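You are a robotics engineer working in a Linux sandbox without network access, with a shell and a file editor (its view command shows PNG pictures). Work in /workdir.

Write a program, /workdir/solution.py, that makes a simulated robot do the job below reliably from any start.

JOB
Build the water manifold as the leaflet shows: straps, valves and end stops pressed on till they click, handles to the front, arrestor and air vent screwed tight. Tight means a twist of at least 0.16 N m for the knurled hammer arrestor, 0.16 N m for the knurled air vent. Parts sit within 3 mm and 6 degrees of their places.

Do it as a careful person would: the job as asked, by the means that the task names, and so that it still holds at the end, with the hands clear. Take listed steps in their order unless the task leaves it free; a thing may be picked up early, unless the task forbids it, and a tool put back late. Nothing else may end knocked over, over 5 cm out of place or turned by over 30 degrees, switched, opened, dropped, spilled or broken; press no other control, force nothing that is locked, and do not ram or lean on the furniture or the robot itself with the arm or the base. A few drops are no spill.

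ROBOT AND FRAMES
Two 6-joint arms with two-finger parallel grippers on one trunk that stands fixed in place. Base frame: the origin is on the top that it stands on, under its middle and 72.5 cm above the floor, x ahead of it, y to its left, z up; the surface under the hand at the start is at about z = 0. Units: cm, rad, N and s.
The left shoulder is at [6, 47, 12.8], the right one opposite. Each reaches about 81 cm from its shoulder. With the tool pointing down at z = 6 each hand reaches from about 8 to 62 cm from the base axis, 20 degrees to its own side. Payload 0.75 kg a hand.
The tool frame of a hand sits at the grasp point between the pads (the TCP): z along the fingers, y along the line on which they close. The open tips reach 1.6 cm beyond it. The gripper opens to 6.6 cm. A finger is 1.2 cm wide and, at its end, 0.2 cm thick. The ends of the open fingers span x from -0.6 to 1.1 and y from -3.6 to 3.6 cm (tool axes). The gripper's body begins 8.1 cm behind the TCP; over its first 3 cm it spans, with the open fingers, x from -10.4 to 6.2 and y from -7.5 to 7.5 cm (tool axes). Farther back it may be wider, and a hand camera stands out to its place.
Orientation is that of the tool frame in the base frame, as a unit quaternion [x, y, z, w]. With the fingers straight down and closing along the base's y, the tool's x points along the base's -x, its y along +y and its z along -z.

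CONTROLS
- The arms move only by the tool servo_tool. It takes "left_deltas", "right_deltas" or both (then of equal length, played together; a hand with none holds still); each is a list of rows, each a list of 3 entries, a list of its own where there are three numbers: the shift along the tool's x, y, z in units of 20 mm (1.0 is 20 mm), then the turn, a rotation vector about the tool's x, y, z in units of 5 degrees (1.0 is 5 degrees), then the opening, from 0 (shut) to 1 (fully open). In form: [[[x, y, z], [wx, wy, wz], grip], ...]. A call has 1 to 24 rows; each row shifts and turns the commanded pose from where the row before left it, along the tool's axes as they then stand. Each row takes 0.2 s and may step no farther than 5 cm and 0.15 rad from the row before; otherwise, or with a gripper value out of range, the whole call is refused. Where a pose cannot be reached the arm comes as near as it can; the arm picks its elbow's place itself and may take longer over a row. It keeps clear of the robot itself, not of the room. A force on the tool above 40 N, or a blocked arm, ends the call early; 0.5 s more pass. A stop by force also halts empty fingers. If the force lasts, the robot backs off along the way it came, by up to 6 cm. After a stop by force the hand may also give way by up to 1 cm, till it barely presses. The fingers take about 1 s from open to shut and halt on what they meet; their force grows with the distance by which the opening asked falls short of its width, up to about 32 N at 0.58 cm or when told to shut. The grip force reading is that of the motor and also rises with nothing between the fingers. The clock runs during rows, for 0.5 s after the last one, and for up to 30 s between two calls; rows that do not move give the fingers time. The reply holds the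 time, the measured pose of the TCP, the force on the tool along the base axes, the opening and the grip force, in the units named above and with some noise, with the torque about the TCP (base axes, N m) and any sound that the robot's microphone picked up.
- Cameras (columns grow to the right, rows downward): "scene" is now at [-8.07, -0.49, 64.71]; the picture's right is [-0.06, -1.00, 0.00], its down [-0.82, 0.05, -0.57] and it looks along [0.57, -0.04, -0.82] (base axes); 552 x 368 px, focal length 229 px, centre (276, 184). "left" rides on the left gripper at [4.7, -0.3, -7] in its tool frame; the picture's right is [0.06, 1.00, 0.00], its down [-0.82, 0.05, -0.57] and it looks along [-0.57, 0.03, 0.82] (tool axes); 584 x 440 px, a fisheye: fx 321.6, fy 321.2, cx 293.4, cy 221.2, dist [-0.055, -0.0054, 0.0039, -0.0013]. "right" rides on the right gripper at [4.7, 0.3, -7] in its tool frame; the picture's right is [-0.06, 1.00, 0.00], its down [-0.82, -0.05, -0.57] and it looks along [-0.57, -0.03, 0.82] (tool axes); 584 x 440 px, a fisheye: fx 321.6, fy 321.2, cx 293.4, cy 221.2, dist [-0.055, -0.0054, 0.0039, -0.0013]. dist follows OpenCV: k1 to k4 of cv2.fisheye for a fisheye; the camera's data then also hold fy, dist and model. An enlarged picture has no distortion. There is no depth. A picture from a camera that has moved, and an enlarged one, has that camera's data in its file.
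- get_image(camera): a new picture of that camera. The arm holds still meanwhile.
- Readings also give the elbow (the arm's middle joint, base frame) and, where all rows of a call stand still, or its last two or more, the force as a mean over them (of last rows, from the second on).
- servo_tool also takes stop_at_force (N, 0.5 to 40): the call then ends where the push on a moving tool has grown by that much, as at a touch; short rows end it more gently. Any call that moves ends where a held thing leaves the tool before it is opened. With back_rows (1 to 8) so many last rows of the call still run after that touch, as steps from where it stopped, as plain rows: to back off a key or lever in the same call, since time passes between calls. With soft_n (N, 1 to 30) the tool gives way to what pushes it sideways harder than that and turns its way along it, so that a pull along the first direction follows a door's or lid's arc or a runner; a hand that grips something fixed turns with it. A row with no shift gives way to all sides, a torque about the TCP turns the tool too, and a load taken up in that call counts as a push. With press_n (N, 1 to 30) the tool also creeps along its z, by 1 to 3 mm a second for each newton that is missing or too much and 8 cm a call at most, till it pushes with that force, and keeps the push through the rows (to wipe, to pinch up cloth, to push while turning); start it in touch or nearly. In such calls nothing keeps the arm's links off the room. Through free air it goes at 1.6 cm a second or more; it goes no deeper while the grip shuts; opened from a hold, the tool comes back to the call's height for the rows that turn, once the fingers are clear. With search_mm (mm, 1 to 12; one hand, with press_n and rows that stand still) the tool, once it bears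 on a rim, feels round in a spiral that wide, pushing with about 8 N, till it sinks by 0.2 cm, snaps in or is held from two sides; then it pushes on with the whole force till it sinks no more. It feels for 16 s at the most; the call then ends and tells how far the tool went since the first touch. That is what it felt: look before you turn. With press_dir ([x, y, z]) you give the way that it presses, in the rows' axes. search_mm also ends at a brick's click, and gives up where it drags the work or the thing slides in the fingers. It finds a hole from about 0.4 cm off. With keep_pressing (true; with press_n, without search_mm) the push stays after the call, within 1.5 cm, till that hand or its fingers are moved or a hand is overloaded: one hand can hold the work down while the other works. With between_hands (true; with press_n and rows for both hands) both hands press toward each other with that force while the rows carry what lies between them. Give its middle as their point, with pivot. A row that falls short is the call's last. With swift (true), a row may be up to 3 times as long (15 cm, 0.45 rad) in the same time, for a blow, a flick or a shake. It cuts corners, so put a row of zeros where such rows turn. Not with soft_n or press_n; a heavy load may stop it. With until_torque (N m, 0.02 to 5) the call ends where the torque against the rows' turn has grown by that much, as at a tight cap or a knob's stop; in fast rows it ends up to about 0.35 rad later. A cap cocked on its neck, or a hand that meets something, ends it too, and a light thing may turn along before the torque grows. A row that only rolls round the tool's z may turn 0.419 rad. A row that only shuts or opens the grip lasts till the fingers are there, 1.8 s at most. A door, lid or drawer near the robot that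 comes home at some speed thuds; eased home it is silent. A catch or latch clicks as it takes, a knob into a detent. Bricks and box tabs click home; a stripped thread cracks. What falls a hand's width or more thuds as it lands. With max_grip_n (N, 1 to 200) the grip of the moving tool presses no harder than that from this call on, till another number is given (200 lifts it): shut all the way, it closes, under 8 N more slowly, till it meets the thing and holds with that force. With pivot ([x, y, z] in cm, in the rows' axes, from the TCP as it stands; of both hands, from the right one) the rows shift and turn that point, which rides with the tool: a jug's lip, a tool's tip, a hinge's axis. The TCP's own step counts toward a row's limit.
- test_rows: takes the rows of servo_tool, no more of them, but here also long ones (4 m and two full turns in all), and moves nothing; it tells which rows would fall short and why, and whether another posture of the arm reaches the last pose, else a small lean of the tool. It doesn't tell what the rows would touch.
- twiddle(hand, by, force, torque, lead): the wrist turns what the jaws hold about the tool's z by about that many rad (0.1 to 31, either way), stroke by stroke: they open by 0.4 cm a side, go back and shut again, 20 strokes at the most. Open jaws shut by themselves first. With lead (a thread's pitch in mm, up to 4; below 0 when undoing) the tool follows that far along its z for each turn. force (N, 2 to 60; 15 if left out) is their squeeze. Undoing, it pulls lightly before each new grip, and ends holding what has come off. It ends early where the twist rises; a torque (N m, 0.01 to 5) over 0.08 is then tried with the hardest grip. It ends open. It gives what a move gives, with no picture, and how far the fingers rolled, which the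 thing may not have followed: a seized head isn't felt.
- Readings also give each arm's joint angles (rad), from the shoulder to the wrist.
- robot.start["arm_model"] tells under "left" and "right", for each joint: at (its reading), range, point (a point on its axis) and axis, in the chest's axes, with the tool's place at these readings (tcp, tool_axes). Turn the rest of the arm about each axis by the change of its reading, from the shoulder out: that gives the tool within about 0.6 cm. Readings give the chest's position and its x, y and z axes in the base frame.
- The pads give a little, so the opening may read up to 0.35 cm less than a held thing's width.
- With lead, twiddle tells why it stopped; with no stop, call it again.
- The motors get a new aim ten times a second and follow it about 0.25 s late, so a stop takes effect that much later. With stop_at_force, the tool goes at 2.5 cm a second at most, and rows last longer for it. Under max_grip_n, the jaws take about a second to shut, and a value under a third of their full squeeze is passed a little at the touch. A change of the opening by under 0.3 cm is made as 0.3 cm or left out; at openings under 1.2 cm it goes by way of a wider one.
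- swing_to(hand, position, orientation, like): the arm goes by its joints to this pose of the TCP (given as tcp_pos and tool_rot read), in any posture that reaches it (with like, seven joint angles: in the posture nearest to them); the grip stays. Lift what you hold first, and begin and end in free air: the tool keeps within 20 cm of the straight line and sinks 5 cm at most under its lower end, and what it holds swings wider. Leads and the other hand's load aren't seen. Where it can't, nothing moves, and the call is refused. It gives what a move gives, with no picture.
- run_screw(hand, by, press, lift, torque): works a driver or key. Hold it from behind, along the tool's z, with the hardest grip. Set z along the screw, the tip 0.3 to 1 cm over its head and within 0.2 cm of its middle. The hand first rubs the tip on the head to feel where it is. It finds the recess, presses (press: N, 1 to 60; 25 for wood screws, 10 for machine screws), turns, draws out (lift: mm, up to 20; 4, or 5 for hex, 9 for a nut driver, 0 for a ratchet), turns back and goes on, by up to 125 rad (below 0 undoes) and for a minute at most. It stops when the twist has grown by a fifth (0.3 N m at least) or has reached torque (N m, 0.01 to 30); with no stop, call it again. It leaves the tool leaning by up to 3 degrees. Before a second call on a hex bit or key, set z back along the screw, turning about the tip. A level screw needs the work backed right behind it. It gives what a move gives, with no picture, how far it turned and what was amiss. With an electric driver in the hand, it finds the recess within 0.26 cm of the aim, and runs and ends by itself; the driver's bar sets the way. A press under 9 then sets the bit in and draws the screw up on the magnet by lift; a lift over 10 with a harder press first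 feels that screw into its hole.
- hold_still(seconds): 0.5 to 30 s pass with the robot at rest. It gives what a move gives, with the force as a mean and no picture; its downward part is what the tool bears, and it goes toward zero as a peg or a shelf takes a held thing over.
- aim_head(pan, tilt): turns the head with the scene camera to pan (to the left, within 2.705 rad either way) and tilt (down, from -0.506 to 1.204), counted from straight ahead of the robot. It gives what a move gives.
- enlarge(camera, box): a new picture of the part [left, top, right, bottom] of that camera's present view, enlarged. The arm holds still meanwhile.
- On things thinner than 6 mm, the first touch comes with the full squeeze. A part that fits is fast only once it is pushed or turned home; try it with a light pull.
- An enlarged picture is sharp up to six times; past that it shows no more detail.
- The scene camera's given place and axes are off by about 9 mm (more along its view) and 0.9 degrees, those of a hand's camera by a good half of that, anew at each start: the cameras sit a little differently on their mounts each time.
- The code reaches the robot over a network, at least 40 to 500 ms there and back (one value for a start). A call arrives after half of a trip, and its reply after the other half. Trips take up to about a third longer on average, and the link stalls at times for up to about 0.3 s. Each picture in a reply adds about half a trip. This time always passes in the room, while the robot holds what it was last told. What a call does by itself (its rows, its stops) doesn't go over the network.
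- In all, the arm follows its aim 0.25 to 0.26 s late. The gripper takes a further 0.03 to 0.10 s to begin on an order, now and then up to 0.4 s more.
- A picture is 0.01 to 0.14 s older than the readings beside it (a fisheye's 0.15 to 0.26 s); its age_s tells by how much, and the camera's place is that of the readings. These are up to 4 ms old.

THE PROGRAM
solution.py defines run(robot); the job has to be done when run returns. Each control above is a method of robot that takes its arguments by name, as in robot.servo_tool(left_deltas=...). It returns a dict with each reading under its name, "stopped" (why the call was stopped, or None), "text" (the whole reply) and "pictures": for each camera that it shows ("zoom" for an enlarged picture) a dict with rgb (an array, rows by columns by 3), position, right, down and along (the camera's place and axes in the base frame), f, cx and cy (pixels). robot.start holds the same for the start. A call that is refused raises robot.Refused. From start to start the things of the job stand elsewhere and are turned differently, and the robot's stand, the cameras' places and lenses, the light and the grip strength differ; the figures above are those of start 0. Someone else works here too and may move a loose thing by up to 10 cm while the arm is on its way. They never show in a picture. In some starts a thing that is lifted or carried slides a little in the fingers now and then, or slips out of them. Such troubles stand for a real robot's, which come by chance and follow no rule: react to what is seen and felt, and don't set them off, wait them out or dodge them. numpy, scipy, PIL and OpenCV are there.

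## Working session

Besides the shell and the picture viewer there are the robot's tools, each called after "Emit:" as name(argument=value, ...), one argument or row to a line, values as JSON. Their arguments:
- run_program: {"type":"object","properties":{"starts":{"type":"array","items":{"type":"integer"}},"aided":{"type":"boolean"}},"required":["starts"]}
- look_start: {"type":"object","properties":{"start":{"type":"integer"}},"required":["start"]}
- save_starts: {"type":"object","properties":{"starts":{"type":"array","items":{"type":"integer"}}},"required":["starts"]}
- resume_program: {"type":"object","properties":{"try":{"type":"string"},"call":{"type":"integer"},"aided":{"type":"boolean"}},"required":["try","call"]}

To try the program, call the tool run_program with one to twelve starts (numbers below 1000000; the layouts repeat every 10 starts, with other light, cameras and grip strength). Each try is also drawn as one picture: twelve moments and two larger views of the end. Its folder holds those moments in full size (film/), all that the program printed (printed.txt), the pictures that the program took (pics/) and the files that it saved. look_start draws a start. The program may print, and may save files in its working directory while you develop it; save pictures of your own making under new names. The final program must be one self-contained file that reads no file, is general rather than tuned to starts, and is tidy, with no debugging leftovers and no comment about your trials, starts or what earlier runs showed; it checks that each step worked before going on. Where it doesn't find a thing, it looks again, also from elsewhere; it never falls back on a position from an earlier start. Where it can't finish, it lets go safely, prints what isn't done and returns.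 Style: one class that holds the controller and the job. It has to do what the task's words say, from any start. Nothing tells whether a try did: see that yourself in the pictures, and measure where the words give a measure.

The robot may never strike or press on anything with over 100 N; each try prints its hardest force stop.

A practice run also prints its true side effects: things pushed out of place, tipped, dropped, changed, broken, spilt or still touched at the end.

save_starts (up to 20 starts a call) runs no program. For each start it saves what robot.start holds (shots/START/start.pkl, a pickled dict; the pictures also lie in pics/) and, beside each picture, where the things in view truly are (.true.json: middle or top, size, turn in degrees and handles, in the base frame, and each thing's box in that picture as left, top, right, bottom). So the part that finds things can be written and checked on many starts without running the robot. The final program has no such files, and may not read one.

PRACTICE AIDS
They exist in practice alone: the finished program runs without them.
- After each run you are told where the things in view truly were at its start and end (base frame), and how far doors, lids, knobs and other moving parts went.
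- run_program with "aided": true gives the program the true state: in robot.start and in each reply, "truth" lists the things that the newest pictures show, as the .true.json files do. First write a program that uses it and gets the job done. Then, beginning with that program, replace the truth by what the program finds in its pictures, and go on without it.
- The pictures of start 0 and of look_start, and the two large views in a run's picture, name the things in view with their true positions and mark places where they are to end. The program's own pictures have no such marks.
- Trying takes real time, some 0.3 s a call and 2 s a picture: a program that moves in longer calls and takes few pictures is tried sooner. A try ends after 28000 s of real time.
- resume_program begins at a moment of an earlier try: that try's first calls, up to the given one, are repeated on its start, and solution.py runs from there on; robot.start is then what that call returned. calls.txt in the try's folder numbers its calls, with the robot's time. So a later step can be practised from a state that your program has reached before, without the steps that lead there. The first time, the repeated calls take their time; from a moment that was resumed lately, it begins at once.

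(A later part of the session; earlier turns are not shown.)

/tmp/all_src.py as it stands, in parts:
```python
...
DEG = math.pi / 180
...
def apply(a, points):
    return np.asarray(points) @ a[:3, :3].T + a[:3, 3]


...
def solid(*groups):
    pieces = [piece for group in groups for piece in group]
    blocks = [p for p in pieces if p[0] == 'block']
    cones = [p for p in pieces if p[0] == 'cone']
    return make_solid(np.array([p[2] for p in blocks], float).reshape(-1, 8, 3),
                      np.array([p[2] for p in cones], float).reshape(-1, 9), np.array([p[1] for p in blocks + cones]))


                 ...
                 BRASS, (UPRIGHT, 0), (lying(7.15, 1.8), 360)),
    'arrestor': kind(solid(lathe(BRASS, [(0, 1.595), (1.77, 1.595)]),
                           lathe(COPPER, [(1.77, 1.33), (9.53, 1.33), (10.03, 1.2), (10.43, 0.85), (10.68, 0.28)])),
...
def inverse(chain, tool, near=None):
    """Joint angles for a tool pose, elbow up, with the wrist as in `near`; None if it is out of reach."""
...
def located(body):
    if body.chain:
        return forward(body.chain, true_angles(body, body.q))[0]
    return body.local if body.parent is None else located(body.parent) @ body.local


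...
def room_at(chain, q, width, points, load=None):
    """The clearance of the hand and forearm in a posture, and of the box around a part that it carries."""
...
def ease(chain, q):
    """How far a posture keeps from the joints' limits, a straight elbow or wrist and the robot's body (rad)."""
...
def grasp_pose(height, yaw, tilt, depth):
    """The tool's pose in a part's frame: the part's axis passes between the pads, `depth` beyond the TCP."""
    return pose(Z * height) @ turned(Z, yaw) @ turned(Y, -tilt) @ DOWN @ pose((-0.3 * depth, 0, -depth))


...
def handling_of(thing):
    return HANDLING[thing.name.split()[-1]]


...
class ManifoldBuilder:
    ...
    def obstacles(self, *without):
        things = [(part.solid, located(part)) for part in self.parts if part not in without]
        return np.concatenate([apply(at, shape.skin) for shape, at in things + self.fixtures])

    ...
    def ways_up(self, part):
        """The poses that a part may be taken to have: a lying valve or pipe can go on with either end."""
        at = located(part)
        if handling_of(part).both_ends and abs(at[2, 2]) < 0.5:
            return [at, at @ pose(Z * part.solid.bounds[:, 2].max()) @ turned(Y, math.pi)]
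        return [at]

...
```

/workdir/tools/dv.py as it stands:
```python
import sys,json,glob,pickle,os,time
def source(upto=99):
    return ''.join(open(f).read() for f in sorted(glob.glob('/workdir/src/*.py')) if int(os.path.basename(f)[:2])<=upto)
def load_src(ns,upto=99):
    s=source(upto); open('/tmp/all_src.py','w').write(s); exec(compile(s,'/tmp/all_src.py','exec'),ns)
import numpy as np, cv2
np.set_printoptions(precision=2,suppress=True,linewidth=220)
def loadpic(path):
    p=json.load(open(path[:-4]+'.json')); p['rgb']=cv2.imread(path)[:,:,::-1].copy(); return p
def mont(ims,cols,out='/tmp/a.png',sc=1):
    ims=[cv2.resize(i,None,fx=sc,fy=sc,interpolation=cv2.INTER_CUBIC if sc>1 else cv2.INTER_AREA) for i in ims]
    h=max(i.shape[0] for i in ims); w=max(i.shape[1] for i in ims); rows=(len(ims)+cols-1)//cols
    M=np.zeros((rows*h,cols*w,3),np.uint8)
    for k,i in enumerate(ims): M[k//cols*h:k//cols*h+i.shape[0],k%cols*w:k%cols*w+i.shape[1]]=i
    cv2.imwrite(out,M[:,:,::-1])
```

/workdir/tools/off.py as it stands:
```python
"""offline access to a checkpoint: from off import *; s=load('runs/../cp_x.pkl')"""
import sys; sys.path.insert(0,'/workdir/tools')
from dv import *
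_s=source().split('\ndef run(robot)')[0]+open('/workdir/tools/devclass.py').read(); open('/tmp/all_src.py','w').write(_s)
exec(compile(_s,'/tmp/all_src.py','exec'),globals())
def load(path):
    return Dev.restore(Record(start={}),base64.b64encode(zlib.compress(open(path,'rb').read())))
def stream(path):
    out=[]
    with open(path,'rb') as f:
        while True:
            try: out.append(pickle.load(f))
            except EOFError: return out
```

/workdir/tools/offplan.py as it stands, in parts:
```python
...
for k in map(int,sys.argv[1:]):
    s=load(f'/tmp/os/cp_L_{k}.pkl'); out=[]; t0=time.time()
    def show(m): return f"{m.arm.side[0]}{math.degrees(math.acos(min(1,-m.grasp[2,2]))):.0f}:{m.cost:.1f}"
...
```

```bash
cd /workdir; export OMP_NUM_THREADS=1; (timeout 550 python3 tools/offplan.py 10 11 12 13 14 & sleep 1; timeout 550 python3 tools/offplan.py 15 16 17 18 19; wait) 2>&1
```

```text
10 75s blueba r20:0.8 | redbar l10:0.7 | strap r10:1.4 | strap l10:1.4 | vent r0:0.9 | arrest r0:1.4 | blueva l20:0.8 | blueva l20:0.8 | blueva l10:0.9 | blueva l20:1.0 | redval r30:2.3 | redval r10:1.1 | endsto r0:0.7 | endsto r0:0.8 | bluepi l30:1.4 | bluepi l20:1.0 | bluepi l20:1.0 | bluepi l20:1.0 | redpip l20:1.0 | redpip l20:1.0
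15 78s blueba r20:1.6 | redbar l10:0.7 | strap DETOUR(l20:3.0 0s to [17.  3.]) r30:2.8 | strap l10:1.4 | vent MISSING | arrest r0:1.4 | blueva l20:0.8 | blueva l10:0.9 | blueva l20:0.9 | blueva l20:1.6 | redval r30:2.3 | redval r10:1.3 | endsto r20:0.7 | endsto r0:0.8 | bluepi l30:1.4 | bluepi l20:1.0 | bluepi l20:1.0 | bluepi l20:1.0 | redpip l20:1.0 | redpip l20:1.0
11 92s blueba r20:1.5 | redbar r0:0.5 | strap r10:1.4 | strap l10:1.4 | vent NONE(7s) | arrest r0:1.4 | blueva l30:2.0 | blueva l20:0.8 | blueva l10:1.3 | blueva DETOUR(l50:2.9 9s to [17. 27.]) l10:0.9 | redval r20:1.0 | redval r0:1.0 | endsto r0:0.7 | endsto r0:0.8 | bluepi l40:1.6 | bluepi l20:1.4 | bluepi l20:1.0 | bluepi l20:1.1 | redpip l10:1.1 | redpip l20:1.1
16 174s blueba r0:0.6 | redbar r0:0.5 | strap r10:1.4 | strap l10:1.4 | vent r0:0.9 | arrest r0:1.4 | blueva l30:2.1 | blueva l20:1.7 | blueva l20:1.5 | blueva NONE(103s) | redval r20:1.2 | redval r20:1.0 | endsto r0:0.7 | endsto r0:0.8 | bluepi l30:1.5 | bluepi l20:1.0 | bluepi l20:1.0 | bluepi l20:1.0 | redpip l10:1.1 | redpip l20:1.1
12 95s blueba r0:0.5 | redbar NONE(0s) | strap DETOUR(l20:1.5 0s to [44.  0.]) r20:1.7 | strap NONE(1s) | vent r0:0.9 | arrest r0:1.4 | blueva l30:1.6 | blueva l20:0.8 | blueva l20:0.8 | blueva DETOUR(l50:2.9 8s to [14. 18.]) l20:0.9 | redval r20:1.4 | redval r0:1.0 | endsto r0:0.7 | endsto r0:0.8 | bluepi l30:1.4 | bluepi l20:1.0 | bluepi l20:1.0 | bluepi l20:1.0 | redpip l20:1.1 | redpip l20:1.0
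13 70s blueba r10:0.7 | redbar r0:0.5 | strap r10:1.4 | strap l10:1.4 | vent r0:0.9 | arrest r0:1.4 | blueva l30:1.6 | blueva l20:0.9 | blueva l20:0.9 | blueva DETOUR(l60:3.3 7s to [14. 18.]) l20:0.8 | redval r20:1.0 | redval r20:1.8 | endsto r20:0.7 | endsto r0:0.8 | bluepi l40:1.6 | bluepi l20:1.0 | bluepi l20:1.0 | bluepi l20:1.0 | redpip l10:1.1 | redpip l20:1.0
17 90s blueba r0:0.5 | redbar NONE(1s) | strap r0:1.4 | strap l10:1.7 | vent NONE(1s) | arrest DETOUR(r50:2.5 5s to [ 32. -30.]) r0:1.4 | blueva l20:2.0 | blueva l20:1.0 | blueva l20:1.0 | blueva l30:1.4 | redval r30:1.8 | redval r35:2.0 | endsto r20:1.0 | endsto r20:1.8 | bluepi l30:1.5 | bluepi l20:1.1 | bluepi l20:1.1 | bluepi l10:1.1 | redpip l30:1.5 | redpip l20:1.1
18 202s blueba r10:0.7 | redbar r0:0.5 | strap r10:1.4 | strap l0:1.4 | vent r0:0.9 | arrest r0:1.4 | blueva l20:1.8 | blueva l20:0.8 | blueva l20:0.9 | blueva NONE(125s) | redval r20:1.1 | redval r20:1.0 | endsto r0:0.7 | endsto r0:0.8 | bluepi l30:1.5 | bluepi l20:1.0 | bluepi l20:1.0 | bluepi l20:1.1 | redpip l10:1.1 | redpip l10:1.1
```

```bash
cd /workdir; cat > /tmp/a.py <<'E'
import sys; sys.path.insert(0,'/workdir/tools')
from off import *
ims=[]
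for k in range(10,20):
    s=load(f'/tmp/os/cp_L_{k}.pkl'); im=np.full((300,420,3),255,np.uint8)
    P=lambda p:(210-p[...,1]*3.6,270-p[...,0]*3.6)
    for sh,at in s.fixtures:
        u,v=P(apply(at,sh.skin)); ok=(u>=0)&(u<420)&(v>=0)&(v<300); im[v[ok].astype(int),u[ok].astype(int)]=(200,200,200)
    for p in s.parts:
        col=(0,0,255) if 'blue' in p.name else (255,0,0) if 'red' in p.name else {'board':(220,190,130),'rack':(220,190,130),'strap':(0,0,0),'leaflet':(220,220,220),'vent':(0,160,160),'arrestor':(255,120,0)}.get(p.name,(150,130,0))
        u,v=P(apply(located(p),p.solid.skin))
        for a,b in zip(u,v): cv2.circle(im,(int(a),int(b)),1,col,-1)
    for sg in(1,-1):
        cv2.line(im,tuple(int(v) for v in P(np.array([6,47*sg]))),tuple(int(v) for v in P(np.array([6+60*math.cos(1.325),sg*(47-60*math.sin(1.325))]))),(0,200,0))
    cv2.putText(im,str(k),(5,15),0,0.5,(0,0,0)); ims.append(im)
mont(ims,3)
E
python3 /tmp/a.py
```

```text
(no output)
```

View /tmp/a.png

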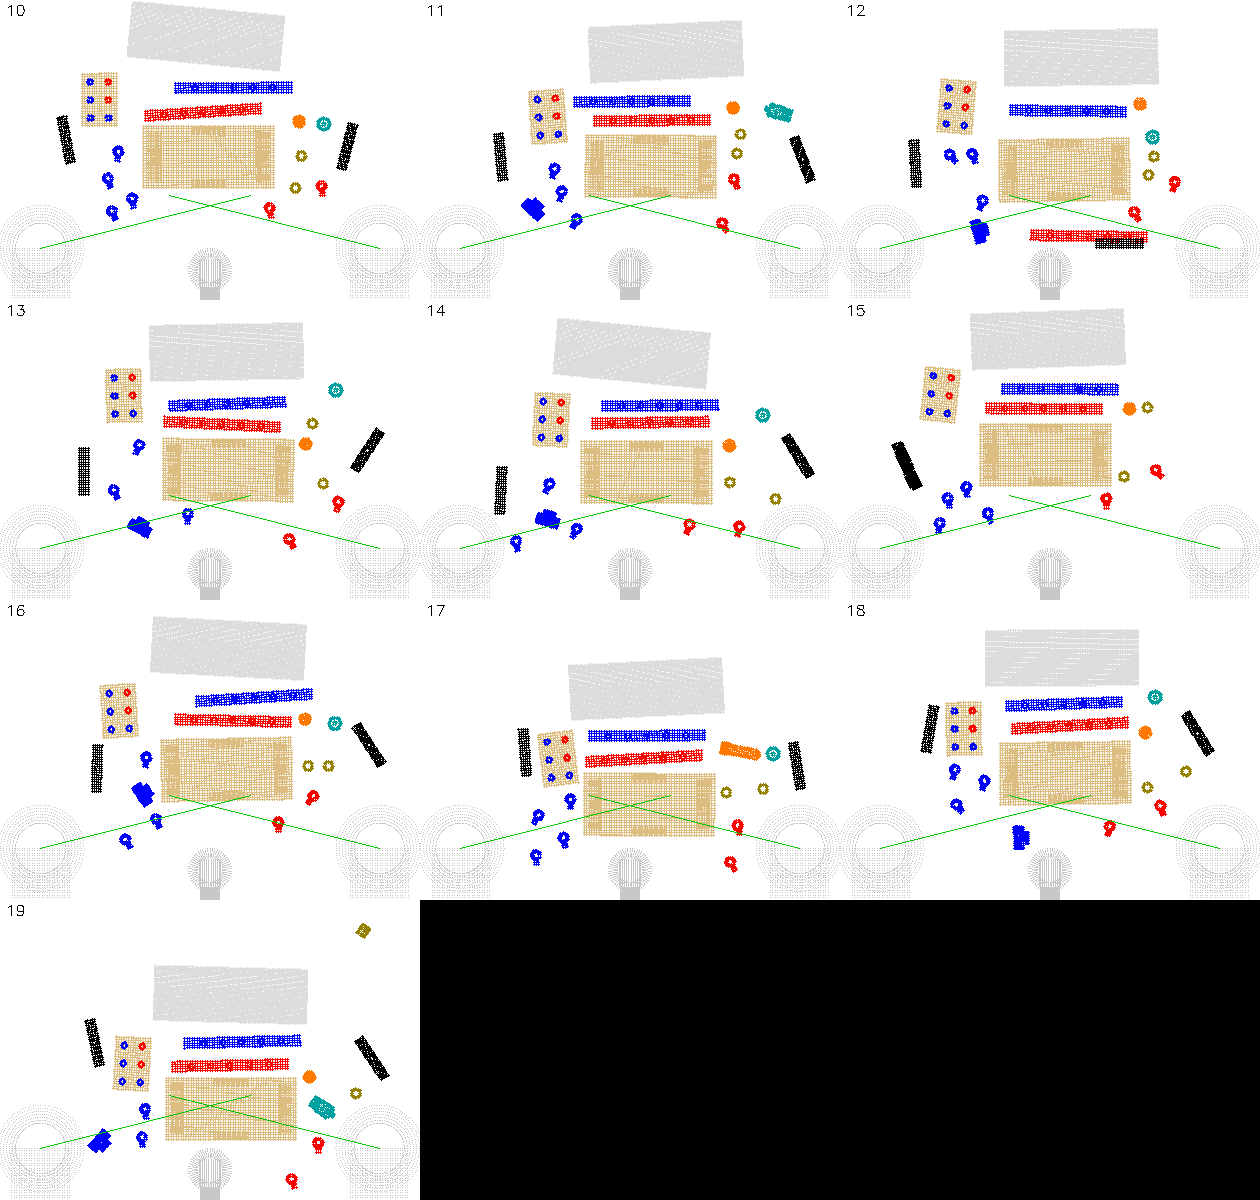

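```bash
cd /workdir; cat > /tmp/a.py <<'E'
import sys; sys.path.insert(0,'/workdir/tools')
from off import *
for k,name in ((11,'vent'),(16,'blue valve'),(18,'blue valve'),(14,'blue valve'),(19,'blue valve')):
    s=load(f'/tmp/os/cp_L_{k}.pkl')
    p=[p for p in s.parts if p.name==name and located(p)[2,2]<0.5][0]; how=handling_of(p)
    s.parts=[o for o in s.parts if o is p or o.name!=name]
    print(k,name,located(p)[:3].round(2).tolist())
    arm=s.arms[name=='vent']; pts=np.r_[s.obstacles(p),apply(located(p),p.solid.skin)]
    for st in s.ways_up(p):
      for tilt in (45,55,65):
        for h in how.heights:
            best=[]
            for d in (0.3,1):
              for y in range(24):
                t=st@grasp_pose(h,y*15*DEG,tilt*DEG,d)
                if t[2,2]>-0.55: continue
                q=inverse(arm.chain,t)
                if q is None: continue
                best.append((round(min(room_at(arm.chain,q,how.width+1.4,pts),9),2),round(ease(arm.chain,q),2),round(room_at(arm.chain,q,how.width+1.4,pts[:1]*0+99),2),y,d))
            print('  ',tilt,h,[tuple(float(x) for x in b) for b in sorted(best)[::-1][:2]],end='')
        print()
E
python3 /tmp/a.py
```

```text
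11 vent [[-0.0, -0.96, 0.29, 42.79], [-0.0, 0.29, 0.96, -44.58], [-1.0, 0.0, -0.0, 1.8]]
   45 4.6 [(-0.44, 0.27, -0.23, 2.0, 1.0), (-0.53, 0.29, -0.53, 2.0, 0.3)]
   55 4.6 [(-0.15, 0.34, -0.15, 2.0, 1.0), (-0.43, 0.58, -0.02, 1.0, 0.3)]
   65 4.6 [(0.06, 0.64, 0.42, 1.0, 1.0), (-0.11, 0.65, -0.1, 1.0, 0.3)]
16 blue valve [[-0.16, -0.53, 0.83, 18.43], [0.24, 0.79, 0.56, 17.22], [-0.96, 0.29, -0.0, 1.35]]
   45 4.4 [(-0.86, 0.86, -0.02, 22.0, 1.0), (-0.9, 0.85, -0.36, 22.0, 0.3)]   45 5.3 [(-1.11, 0.75, -0.61, 21.0, 1.0), (-1.21, 0.87, -0.36, 22.0, 0.3)]   45 6 [(-1.35, 0.76, -0.91, 21.0, 0.3), (-1.51, 0.76, -0.61, 21.0, 1.0)]
   55 4.4 [(0.07, 0.72, 0.15, 22.0, 1.0), (-0.29, 0.7, -0.29, 22.0, 0.3)]   55 5.3 [(0.15, 0.74, 0.15, 22.0, 1.0), (-0.29, 0.72, -0.29, 22.0, 0.3)]   55 6 [(0.15, 0.75, 0.15, 22.0, 1.0), (-0.29, 0.73, -0.29, 22.0, 0.3)]
   65 4.4 [(0.05, 0.57, 0.16, 22.0, 1.0), (0.04, 0.8, 0.56, 23.0, 1.0)]   65 5.3 [(0.16, 0.58, 0.16, 22.0, 1.0), (0.01, 0.79, 0.01, 23.0, 0.3)]   65 6 [(0.16, 0.6, 0.16, 22.0, 1.0), (-0.32, 0.45, -0.32, 21.0, 1.0)]
   45 4.4 [(0.03, -0.61, 0.47, 13.0, 1.0), (-0.02, -0.79, -0.02, 14.0, 1.0)]   45 5.3 [(0.01, -0.67, 0.47, 13.0, 1.0), (-0.02, -0.85, -0.02, 14.0, 1.0)]   45 6 [(0.23, -0.72, 0.47, 13.0, 1.0), (0.12, -0.68, 0.12, 13.0, 0.3)]
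   55 4.4 [(0.07, -0.61, 0.15, 14.0, 1.0), (0.03, -0.42, 0.55, 13.0, 1.0)]   55 5.3 [(0.15, -0.67, 0.15, 14.0, 1.0), (0.08, -0.44, 0.09, 13.0, 0.3)]   55 6 [(0.5, -0.53, 0.55, 13.0, 1.0), (0.15, -0.73, 0.15, 14.0, 1.0)]
   65 4.4 [(0.05, -0.36, 0.16, 14.0, 1.0), (0.04, -0.18, 0.56, 13.0, 1.0)]   65 5.3 [(0.16, -0.44, 0.16, 14.0, 1.0), (0.06, -0.25, 0.56, 13.0, 1.0)]   65 6 [(0.56, -0.3, 0.56, 13.0, 1.0), (0.16, -0.5, 0.16, 14.0, 1.0)]
18 blue valve [[-0.0, -0.02, 1.0, 5.96], [0.29, 0.96, 0.02, 8.61], [-0.96, 0.29, -0.0, 1.35]]
   45 4.4 [(-1.6, 0.45, -0.75, 1.0, 1.0), (-1.6, 0.44, -1.04, 1.0, 0.3)]   45 5.3 [(-1.59, 0.44, -0.75, 1.0, 1.0), (-1.69, 0.46, -1.04, 1.0, 0.3)]   45 6 [(-1.59, 0.43, -0.75, 1.0, 1.0), (-1.68, 0.45, -1.04, 1.0, 0.3)]
   55 4.4 [(-0.48, 0.29, -0.43, 1.0, 1.0), (-0.82, 0.26, -0.82, 1.0, 0.3)]   55 5.3 [(-0.54, 0.34, -0.43, 1.0, 1.0), (-0.82, 0.31, -0.82, 1.0, 0.3)]   55 6 [(-0.53, 0.38, -0.43, 1.0, 1.0), (-0.82, 0.35, -0.82, 1.0, 0.3)]
   65 4.4 [(0.05, 0.39, 0.16, 22.0, 1.0), (0.04, 0.27, 0.56, 23.0, 1.0)]   65 5.3 [(-0.13, 0.22, 0.02, 0.0, 1.0), (-0.33, 0.3, 0.01, 23.0, 0.3)]   65 6 [(-0.06, 0.27, 0.02, 0.0, 1.0), (-0.42, 0.18, -0.42, 1.0, 1.0)]
   45 4.4 [(-0.61, -1.95, -0.61, 15.0, 1.0), (-0.66, -1.78, -0.35, 14.0, 0.3)]   45 5.3 [(-0.61, -2.02, -0.61, 15.0, 1.0), (-0.68, -1.9, -0.02, 14.0, 1.0)]   45 6 [(-0.61, -2.07, -0.61, 15.0, 1.0), (-0.68, -1.9, -0.35, 14.0, 0.3)]
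   55 4.4 [(-0.32, -1.76, -0.32, 15.0, 1.0), (-0.33, -1.64, 0.15, 14.0, 1.0)]   55 5.3 [(-0.32, -1.84, -0.32, 15.0, 1.0), (-0.35, -1.71, 0.15, 14.0, 1.0)]   55 6 [(-0.32, -1.9, -0.32, 15.0, 1.0), (-0.36, -1.76, 0.15, 14.0, 1.0)]
   65 4.4 [(0.05, -1.4, 0.16, 14.0, 1.0), (-0.18, -1.27, 0.01, 13.0, 0.3)]   65 5.3 [(-0.08, -1.47, 0.16, 14.0, 1.0), (-0.32, -1.59, -0.32, 15.0, 1.0)]   65 6 [(-0.18, -1.53, 0.16, 14.0, 1.0), (-0.32, -1.65, -0.32, 15.0, 1.0)]
14 blue valve [[-0.28, -0.92, 0.29, 12.78], [0.08, 0.27, 0.96, 20.03], [-0.96, 0.29, -0.0, 1.35]]
   45 4.4 [(-0.18, 0.21, -0.18, 0.0, 1.0), (-0.31, 0.09, 0.12, 23.0, 0.3)]   45 5.3 [(-0.3, 0.16, -0.18, 0.0, 1.0), (-0.45, 0.03, 0.12, 23.0, 0.3)]   45 6 [(-0.44, 0.12, -0.18, 0.0, 1.0), (-0.52, 0.14, -0.52, 0.0, 0.3)]
   55 4.4 [(0.03, 0.15, 0.55, 23.0, 1.0), (-0.07, 0.32, 0.01, 0.0, 1.0)]   55 5.3 [(0.08, 0.12, 0.09, 23.0, 0.3), (0.03, 0.09, 0.55, 23.0, 1.0)]   55 6 [(0.39, 0.04, 0.55, 23.0, 1.0), (0.09, 0.08, 0.09, 23.0, 0.3)]
   65 4.4 [(0.05, 0.06, 0.16, 22.0, 1.0), (0.04, 0.26, 0.56, 23.0, 1.0)]   65 5.3 [(0.16, 0.02, 0.16, 22.0, 1.0), (0.06, 0.2, 0.56, 23.0, 1.0)]   65 6 [(0.56, 0.15, 0.56, 23.0, 1.0), (0.16, -0.03, 0.16, 22.0, 1.0)]
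   45 4.4 [(0.03, -0.48, 0.47, 13.0, 1.0), (-0.02, -0.75, -0.02, 14.0, 1.0)]   45 5.3 [(0.07, -0.49, 0.12, 13.0, 0.3), (0.01, -0.51, 0.47, 13.0, 1.0)]   45 6 [(0.19, -0.52, 0.47, 13.0, 1.0), (0.12, -0.51, 0.12, 13.0, 0.3)]
   55 4.4 [(0.07, -0.73, 0.15, 14.0, 1.0), (0.03, -0.39, 0.55, 13.0, 1.0)]   55 5.3 [(0.15, -0.75, 0.15, 14.0, 1.0), (0.08, -0.41, 0.09, 13.0, 0.3)]   55 6 [(0.55, -0.44, 0.55, 13.0, 1.0), (0.15, -0.77, 0.15, 14.0, 1.0)]
   65 4.4 [(0.05, -0.69, 0.16, 14.0, 1.0), (0.04, -0.28, 0.56, 13.0, 1.0)]   65 5.3 [(0.16, -0.71, 0.16, 14.0, 1.0), (0.06, -0.31, 0.56, 13.0, 1.0)]   65 6 [(0.56, -0.34, 0.56, 13.0, 1.0), (0.16, -0.73, 0.16, 14.0, 1.0)]
19 blue valve [[0.2, 0.64, 0.74, 5.91], [0.22, 0.71, -0.67, 32.72], [-0.96, 0.29, -0.0, 1.35]]
   45 4.4 [(-0.78, 0.08, -0.75, 1.0, 1.0), (-0.93, 0.15, -0.51, 0.0, 0.3)]   45 5.3 [(-1.11, 0.1, -1.04, 1.0, 0.3), (-1.22, 0.12, -0.75, 1.0, 1.0)]   45 6 [(-1.5, 0.13, -1.04, 1.0, 0.3), (-1.61, 0.15, -0.75, 1.0, 1.0)]
   55 4.4 [(-0.07, 0.16, 0.01, 0.0, 1.0), (-0.42, 0.14, -0.42, 0.0, 0.3)]   55 5.3 [(0.01, 0.21, 0.01, 0.0, 1.0), (-0.42, 0.19, -0.42, 0.0, 0.3)]   55 6 [(-0.05, 0.24, 0.01, 0.0, 1.0), (-0.42, 0.22, -0.42, 0.0, 0.3)]
   65 4.4 [(0.05, 0.17, 0.16, 22.0, 1.0), (0.04, 0.18, 0.56, 23.0, 1.0)]   65 5.3 [(0.02, -0.01, 0.02, 0.0, 1.0), (0.01, 0.21, 0.01, 23.0, 0.3)]   65 6 [(0.02, 0.03, 0.02, 0.0, 1.0), (-0.37, 0.27, 0.01, 23.0, 0.3)]
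   45 4.4 [(-2.45, -3.95, 0.46, 13.0, 1.0), (-2.55, -3.71, -0.18, 12.0, 1.0)]   45 5.3 [(-2.49, -3.87, -0.18, 12.0, 1.0), (-2.49, -4.16, 0.46, 13.0, 1.0)]   45 6 [(-2.4, -4.31, 0.46, 13.0, 1.0), (-2.51, -4.17, 0.12, 13.0, 0.3)]
   55 4.4 [(-0.96, -3.16, 0.01, 12.0, 1.0), (-1.24, -3.05, -0.42, 12.0, 0.3)]   55 5.3 [(-1.2, -3.33, 0.01, 12.0, 1.0), (-1.22, -3.22, -0.42, 12.0, 0.3)]   55 6 [(-1.21, -3.36, -0.42, 12.0, 0.3), (-1.35, -3.46, 0.01, 12.0, 1.0)]
   65 4.4 [(-0.14, -2.57, 0.02, 12.0, 1.0), (-0.42, -2.65, -0.42, 11.0, 1.0)]   65 5.3 [(-0.42, -2.78, -0.42, 11.0, 1.0), (-0.48, -2.74, 0.02, 12.0, 1.0)]   65 6 [(-0.42, -2.88, -0.42, 11.0, 1.0), (-0.68, -2.77, -0.5, 12.0, 0.3)]
```

```bash
cd /workdir && wc -l src/* tools/* && cat src/10_geom.py src/20_parts.py
```

```text
   273 src/10_geom.py
    73 src/20_parts.py
   116 src/30_fit.py
   184 src/35_search.py
    96 src/40_arm.py
   163 src/50_belief.py
   139 src/55_plan.py
   172 src/60_control.py
   206 src/70_sense.py
   367 src/80_job.py
    52 tools/ba.py
    45 tools/base.py
    10 tools/build.py
    93 tools/devclass.py
    15 tools/dv.py
    12 tools/mont.py
    13 tools/off.py
    21 tools/offplan.py
    11 tools/offsurvey.py
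    35 tools/pm.py
  2096 total
"""Builds the water manifold shown on the leaflet with two arms.

All lengths are in cm. Every part has a small solid model made of blocks and
cones. The models are matched to the edges in the camera pictures, which tells
where the parts are and where the hands truly are relative to them.
"""
import itertools
import math
from collections import Counter
from types import SimpleNamespace

import cv2
import numpy as np
from scipy.spatial import cKDTree
from scipy.spatial.transform import Rotation


class Record(SimpleNamespace):
    """Named fields, compared by identity."""
    __eq__, __ne__, __hash__ = object.__eq__, object.__ne__, object.__hash__


# ---------------------------------------------------------------- rigid motion

X, Y, Z = np.eye(3)
DEG = math.pi / 180


def unit(v):
    return v / np.maximum(np.linalg.norm(v, axis=-1, keepdims=True), 1e-12)


def exp_rot(w):
    return cv2.Rodrigues(np.asarray(w, float))[0]


def log_rot(rot):
    return Rotation.from_matrix(rot).as_rotvec()


def pose(position=(0, 0, 0), rot=None):
    out = np.eye(4)
    out[:3, 3] = position
    if rot is not None:
        out[:3, :3] = rot
    return out


def turned(axis, angle):
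    return pose(rot=exp_rot(axis * angle))


def inv(a):
    return pose(-a[:3, :3].T @ a[:3, 3], a[:3, :3].T)


def apply(a, points):
    return np.asarray(points) @ a[:3, :3].T + a[:3, 3]


def nudged(a, twist):
    """Shifts a pose and turns it about its own origin, both along the outer axes."""
    return pose(a[:3, 3] + twist[:3], exp_rot(twist[3:]) @ a[:3, :3])


def offset(a, b):
    """The twist that nudges pose b to pose a."""
    return np.r_[a[:3, 3] - b[:3, 3], log_rot(a[:3, :3] @ b[:3, :3].T)]


def adjoint(a):
    """Takes a twist in the frame of pose a to a twist about the outer origin."""
    rot = a[:3, :3]
    return np.block([[rot, np.cross(a[:3, 3], rot.T).T], [np.zeros((3, 3)), rot]])


def lifted(a, height):
    return pose(Z * height) @ a


def aligning(a, b):
    """The shortest rotation that takes direction a to direction b."""
    axis = np.cross(a, b)
    return exp_rot(unit(axis) * math.atan2(np.linalg.norm(axis), a @ b))


def heading(v):
    return math.atan2(v[1], v[0])


def wrap(angle):
    return (angle + math.pi) % (2 * math.pi) - math.pi


# ---------------------------------------------------------------- solid models

OPAQUE, TABLE, WOOD, STEEL, BLUE, RED, BRASS, COPPER, BLACK, WHITE, BORE, PAPER = range(-1, 11)
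CORNERS = np.array(list(itertools.product((0, 1), repeat=3)))
BLOCK_EDGES = np.array([(a, a + bit) for bit in (1, 2, 4) for a in range(8) if not a & bit])
BLOCK_FACES = np.array([(0, 1, 3, 2), (4, 6, 7, 5), (0, 4, 5, 1), (2, 3, 7, 6), (0, 2, 6, 4), (1, 5, 7, 3)])


def block(material, xs, ys, zs, top=None):
    """A box, or with top = (xs, ys) a box that tapers from zs[0] to zs[1]."""
    spans = [(sorted(xs), sorted(ys)), tuple(map(sorted, top or (xs, ys)))]
    return [('block', material, [(spans[k][0][i], spans[k][1][j], zs[k]) for i, j, k in CORNERS])]


def lathe(material, profile, at=(0, 0, 0), axis=Z):
    """A solid of revolution through the (height, radius) pairs of the profile."""
    return [('cone', material, [*(np.array(at) + axis * z0), *axis, z1 - z0, r0, r1])
            for (z0, r0), (z1, r1) in zip(profile, profile[1:])]


def solid(*groups):
    pieces = [piece for group in groups for piece in group]
    blocks = [p for p in pieces if p[0] == 'block']
    cones = [p for p in pieces if p[0] == 'cone']
    return make_solid(np.array([p[2] for p in blocks], float).reshape(-1, 8, 3),
                      np.array([p[2] for p in cones], float).reshape(-1, 9), np.array([p[1] for p in blocks + cones]))


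def make_solid(blocks, cones, materials):
    shape = Record(blocks=blocks, cones=cones, materials=materials)
    shape.skin = skin(shape)
    shape.bounds = np.where(CORNERS, shape.skin.max(0), shape.skin.min(0))
    return shape


def skin(shape, spacing=0.7):
    """Points all over the surface of a solid."""
    def fractions(length):
        return np.linspace(0, 1, 2 + int(length / spacing))[:, None]

    points = []
    for a, b, c, d in shape.blocks[:, BLOCK_FACES].reshape(-1, 4, 3):
        u, v = fractions(np.linalg.norm(b - a)), fractions(np.linalg.norm(d - a))[:, None]
        points.append((a + (b - a) * u) * (1 - v) + (d + (c - d) * u) * v)
    for *frame, length, r0, r1 in shape.cones:
        turn, v = fractions(2 * math.pi * max(r0, r1)) * 2 * math.pi, fractions(length)[:, None]
        ring = (X * np.cos(turn) + Y * np.sin(turn)) @ aligning(Z, np.array(frame[3:])).T
        points.append(frame[:3] + v * length * frame[3:] + ring * (r0 + (r1 - r0) * v))
    points = np.concatenate([p.reshape(-1, 3) for p in points])
    return points[np.unique(np.round(points / (spacing / 2)), axis=0, return_index=True)[1]]


def compose(items):
    """Puts (solid, pose) pairs into one world that rays can be cast into."""
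    blocks = np.concatenate([apply(at, s.blocks) for s, at in items])
    cones = np.concatenate([np.c_[apply(at, s.cones[:, :3]), s.cones[:, 3:6] @ at[:3, :3].T, s.cones[:, 6:]]
                            for s, at in items])
    owner = [[k] * len(s.blocks) for k, (s, _) in enumerate(items)]
    owner += [[k] * len(s.cones) for k, (s, _) in enumerate(items)]
    material = [s.materials[:len(s.blocks)] for s, _ in items] + [s.materials[len(s.blocks):] for s, _ in items]
    faces = blocks[:, BLOCK_FACES]
    middle = blocks.mean(1)
    normal = unit(np.cross(faces[:, :, 2] - faces[:, :, 0], faces[:, :, 3] - faces[:, :, 1]))
    normal *= np.sign(((faces.mean(2) - middle[:, None]) * normal).sum(2))[..., None]
    return Record(blocks=blocks, cones=cones, normal=normal, level=(normal * faces.mean(2)).sum(2),
                  owner=np.array(sum(owner, []) + [-1]), material=np.concatenate(material + [[TABLE]]),
                  middle=np.r_[middle, cones[:, :3] + cones[:, 3:6] * cones[:, 6:7] / 2],
                  radius=np.r_[np.linalg.norm(blocks - middle[:, None], axis=2).max(1),
                               np.hypot(cones[:, 6] / 2, cones[:, 7:].max(1))])


def cast(world, origin, rays):
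    """For unit rays: the piece that each meets first (-1: none), how far, and the normal there."""
    towards = world.middle - origin
    least = np.sqrt(np.maximum((towards ** 2).sum(1) - world.radius ** 2, 0))
    least[least == 0] = -np.inf
    piece, ray = np.nonzero(towards @ rays.T >= least[:, None])
    count = len(world.blocks)
    split = np.searchsorted(piece, count)
    with np.errstate(divide='ignore', invalid='ignore'):
        b, d = piece[:split], rays[ray[:split]]
        slope = np.einsum('kfc,kc->kf', world.normal[b], d)
        t = (world.level - world.normal @ origin)[b] / slope
        entering = np.where(slope < 0, t, -np.inf)
        t_block = entering.max(1)
        t_block[t_block > np.where(slope >= 0, t, np.inf).min(1)] = np.inf
        n_block = world.normal[b, entering.argmax(1)]

        cone, d = world.cones[piece[split:] - count], rays[ray[split:]]
        start, axis, length, r0 = origin - cone[:, :3], cone[:, 3:6], cone[:, 6], cone[:, 7]
        taper = (cone[:, 8] - r0) / length
        sz, dz = (start * axis).sum(1), (d * axis).sum(1)
        sr, dr = start - axis * sz[:, None], d - axis * dz[:, None]
        qa = (dr * dr).sum(1) - (taper * dz) ** 2
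        qb = (sr * dr).sum(1) - (r0 + taper * sz) * taper * dz
        qc = (sr * sr).sum(1) - (r0 + taper * sz) ** 2
        t_side = (-qb - np.sqrt(qb * qb - qa * qc)) / qa
        on_side = (sz + t_side * dz >= 0) & (sz + t_side * dz <= length)
        t_cap = (np.where(dz > 0, 0, length) - sz) / dz
        on_cap = (qa * t_cap + 2 * qb) * t_cap + qc <= 0
        t_cone = np.where(on_cap, t_cap, np.where(on_side, t_side, np.inf))
        n_cone = np.where(on_cap[:, None], -axis * np.sign(dz)[:, None],
                          unit(unit(sr + dr * t_side[:, None]) - axis * taper[:, None]))
    t = np.r_[t_block, t_cone]
    order = np.flatnonzero((t > 0) & np.isfinite(t))
    order = order[np.argsort(-t[order])]
    met, far, normal = np.full(len(rays), -1), np.full(len(rays), 1e3), np.tile(Z, (len(rays), 1))
    met[ray[order]], far[ray[order]], normal[ray[order]] = piece[order], t[order], np.r_[n_block, n_cone][order]
    return met, far, normal


def spread(counts):
    """For each of several lines, its index and evenly spaced fractions along it."""
    counts = np.maximum(counts, 1).astype(int)
    index = np.repeat(np.arange(len(counts)), counts)
    return index, (np.arange(len(index)) - np.repeat(np.cumsum(counts) - counts, counts) + 0.5) / counts[index]


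def outline(world, origin, spacing, chosen):
    """Points, tangents and pieces along the edges and contours of the chosen pieces, `spacing` rad apart."""
    count = len(world.blocks)
    step = spacing * np.maximum(np.linalg.norm(world.middle - origin, axis=1), 5)
    b, c = np.flatnonzero(chosen[:count]), np.flatnonzero(chosen[count:])
    cone = world.cones[c]
    axis, length, radii = cone[:, 3:6], cone[:, 6], cone[:, 7:]
    ends = np.stack([cone[:, :3], cone[:, :3] + axis * length[:, None]], 1)
    view = origin - cone[:, :3]
    height = (view * axis).sum(1)
    across = view - axis * height[:, None]
    u = unit(across + 1e-9)
    v = np.cross(axis, u)
    cosine = (radii[:, 0] + (radii[:, 1] - radii[:, 0]) / length * height) / (np.linalg.norm(across, axis=1) + 1e-9)
    seen = np.abs(cosine) < 1
    lines, pieces = [world.blocks[b][:, BLOCK_EDGES].reshape(-1, 2, 3)], [np.repeat(b, 12)]
    for side in (1, -1):
        radial = u * cosine[:, None] + v * side * np.sqrt(np.maximum(1 - cosine ** 2, 0))[:, None]
        lines.append((ends + radii[:, :, None] * radial[:, None])[seen])
        pieces.append(c[seen] + count)
    lines, pieces = np.concatenate(lines), np.concatenate(pieces)
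    along = lines[:, 1] - lines[:, 0]
    k, t = spread(np.round(np.linalg.norm(along, axis=1) / step[pieces]))
    rim, turn = spread(np.round(2 * math.pi * radii / step[c + count, None]).ravel())
    cos, sin = np.cos(2 * math.pi * turn)[:, None], np.sin(2 * math.pi * turn)[:, None]
    ring = ends.reshape(-1, 3)[rim] + radii.ravel()[rim, None] * (u[rim // 2] * cos + v[rim // 2] * sin)
    return (np.r_[lines[k, 0] + along[k] * t[:, None], ring],
            np.r_[unit(along[k]), v[rim // 2] * cos - u[rim // 2] * sin],
            np.r_[pieces[k], c[rim // 2] + count])


# ---------------------------------------------------------------- cameras

def camera_pose(picture):
    axes = np.c_[picture['right'], picture['down'], picture['along']]
    return pose(picture['position'], Rotation.from_matrix(axes).as_matrix())


def project(view, points):
    local = apply(inv(view.pose), points)
    return local[..., :2] / np.maximum(local[..., 2:], 1e-3) * view.f + view.centre


def rays_through(view, pixels):
    flat = (np.asarray(pixels, float) - view.centre) / view.f
    return unit(np.concatenate([flat, np.ones_like(flat[..., :1])], -1)) @ view.pose[:3, :3].T


def on_level(view, pixels, height):
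    rays = rays_through(view, pixels)
    return view.pose[:3, 3] + rays * (height - view.pose[2, 3]) / rays[..., 2:]


def in_frame(view, pixels, margin=0):
    size = view.rgb.shape[1::-1]
    return ((pixels >= margin) & (pixels <= np.array(size) - 1 - margin)).all(-1)


def sample(image, pixels):
    pixels = np.asarray(pixels, np.float32)
    return cv2.remap(image, pixels[..., 0], pixels[..., 1], cv2.INTER_LINEAR, borderMode=cv2.BORDER_REPLICATE)


# ---------------------------------------------------------------- the parts
# A part's frame lies in the middle of its foot; on the board, x runs to the right and y to the back.

PORT_PITCH, BAR_ROW, POST_X = 5.4, 4.2, 14.85
UPRIGHT = pose()
HOLES = [pose((x, y, 0.4)) for y in (-5, 0, 5) for x in (-2.5, 2.5)]


def board_solid():
    pieces = [block(WOOD, (-18, 18), (-8.48, 8.48), (0, 1.8)),
              block(BLUE, (-4.48, 4.48), (6.48, 8.15), (1.75, 1.81)),
              block(RED, (-4.48, 4.48), (-6.48, -8.15), (1.75, 1.81))]
    for side in (1, -1):
        xs, x = (side * 13.45, side * 16.6), side * POST_X
        pieces += [block(STEEL, xs, ys, (2.78, 4)) for ys in ((-6.6, -5.6), (-2.8, 2.8), (5.6, 6.6))]
        pieces += [block(STEEL, xs, (-6.6, 6.6), (1.8, 2.78)),
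                   block(STEEL, (side * 16.1, side * 16.6), (-6.6, 6.6), (2.78, 4)),
                   block(STEEL, (x - 1.12, x + 1.12), (-1.12, 1.12), (4, 5.4)),
                   block(STEEL, (x - 0.52, x + 0.52), (-0.52, 0.52), (5.4, 6.7))]
    return solid(*pieces)


def bar_solid(colour):
    stubs = [lathe(COPPER, [(2.5, 0.77), (4.62, 0.77), (4.72, 0.67)], X * PORT_PITCH * k) for k in (-2, -1, 0, 1)]
    return solid(block(colour, (-16, 16), (-1.28, 1.28), (0, 2.5)), *stubs,
                 lathe(BRASS, [(2.5, 0.77), (3.83, 0.77), (3.93, 0.67)], X * PORT_PITCH * 2))


def valve_solid(colour):
    return solid(lathe(WHITE, [(0, 1.27), (0.15, 1.27)]), lathe(BRASS, [(0.15, 1.34), (5.85, 1.34)]),
                 lathe(WHITE, [(5.85, 1.27), (6, 1.27)]), lathe(BORE, [(-0.005, 0.8), (6.005, 0.8)]),
                 lathe(BRASS, [(1.2, 0.49), (1.96, 0.49)], Z * 3, -Y),
                 block(colour, (-0.57, 0.57), (-1.96, -2.635), (1.47, 4.53)))


def pipe_solid(colour):
    return solid(lathe(colour, [(0, 0.77), (9, 0.77)]), lathe(BORE, [(-0.005, 0.575), (9.005, 0.575)]))


def lying(height, radius, slope=0.0, roll=0.0):
    """The pose of a round part that lies along x with its middle over the origin."""
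    return pose(Z * radius) @ turned(Y, math.pi / 2 + slope) @ turned(Z, roll) @ pose(-Z * height / 2)


def kind(shape, colour, *rests):
    """rests: the ways in which it can rest on a table, each with the range of headings worth trying."""
    return Record(solid=shape, colour=colour, rests=[(at, span * DEG) for at, span in rests])


KINDS = {
    'board': kind(board_solid(), WOOD, (UPRIGHT, 360)),
    'leaflet': kind(solid(block(PAPER, (-21, 21), (0, 0.3), (0.2, 25.9), ((-21, 21), (14.85, 15.15)))),
                    PAPER, (turned(Z, -105 * DEG), 30)),
    'rack': kind(solid(block(WOOD, (-4.7, 4.7), (-7.2, 7.2), (0, 2.97))), WOOD, (UPRIGHT, 180)),
    'strap': kind(solid(*[block(BLACK, (s * 0.55, s * 6.37), (-1.19, 1.19), (0, 1.37)) for s in (1, -1)],
                        *[block(BLACK, (-0.55, 0.55), (s * 0.55, s * 1.19), (0, 1.37)) for s in (1, -1)]),
                  BLACK, (UPRIGHT, 180)),
    'end stop': kind(solid(lathe(BRASS, [(0, 1.33), (2.62, 1.33), (2.93, 1.03)])),
                     BRASS, (UPRIGHT, 0), (lying(2.93, 1.35), 360)),
    'vent': kind(solid(lathe(BRASS, [(0, 1.59), (1.93, 1.59)]),
                       lathe(STEEL, [(1.93, 1.59), (2.4, 1.78), (5.72, 1.78), (6.22, 1.375)]),
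                       lathe(RED, [(6.22, 0.485), (7.15, 0.485)])),
                 BRASS, (UPRIGHT, 0), (lying(7.15, 1.8), 360)),
    'arrestor': kind(solid(lathe(BRASS, [(0, 1.595), (1.77, 1.595)]),
                           lathe(COPPER, [(1.77, 1.33), (9.53, 1.33), (10.03, 1.2), (10.43, 0.85), (10.68, 0.28)])),
                     COPPER, (UPRIGHT, 0), (lying(10.7, 1.5, 2 * DEG), 360))}
for name, colour in (('blue', BLUE), ('red', RED)):
    KINDS[f'{name} bar'] = kind(bar_solid(colour), colour, (UPRIGHT, 360), *[
        (pose(Z * 1.28) @ turned(X, side * math.pi / 2) @ pose(-Z * 1.25), 360) for side in (1, -1)])
    KINDS[f'{name} valve'] = kind(valve_solid(colour), BRASS, (UPRIGHT, 360), (lying(6, 1.35, 0, 17 * DEG), 360))
    KINDS[f'{name} pipe'] = kind(pipe_solid(colour), colour, (lying(9, 0.8), 180), (UPRIGHT, 0))
```

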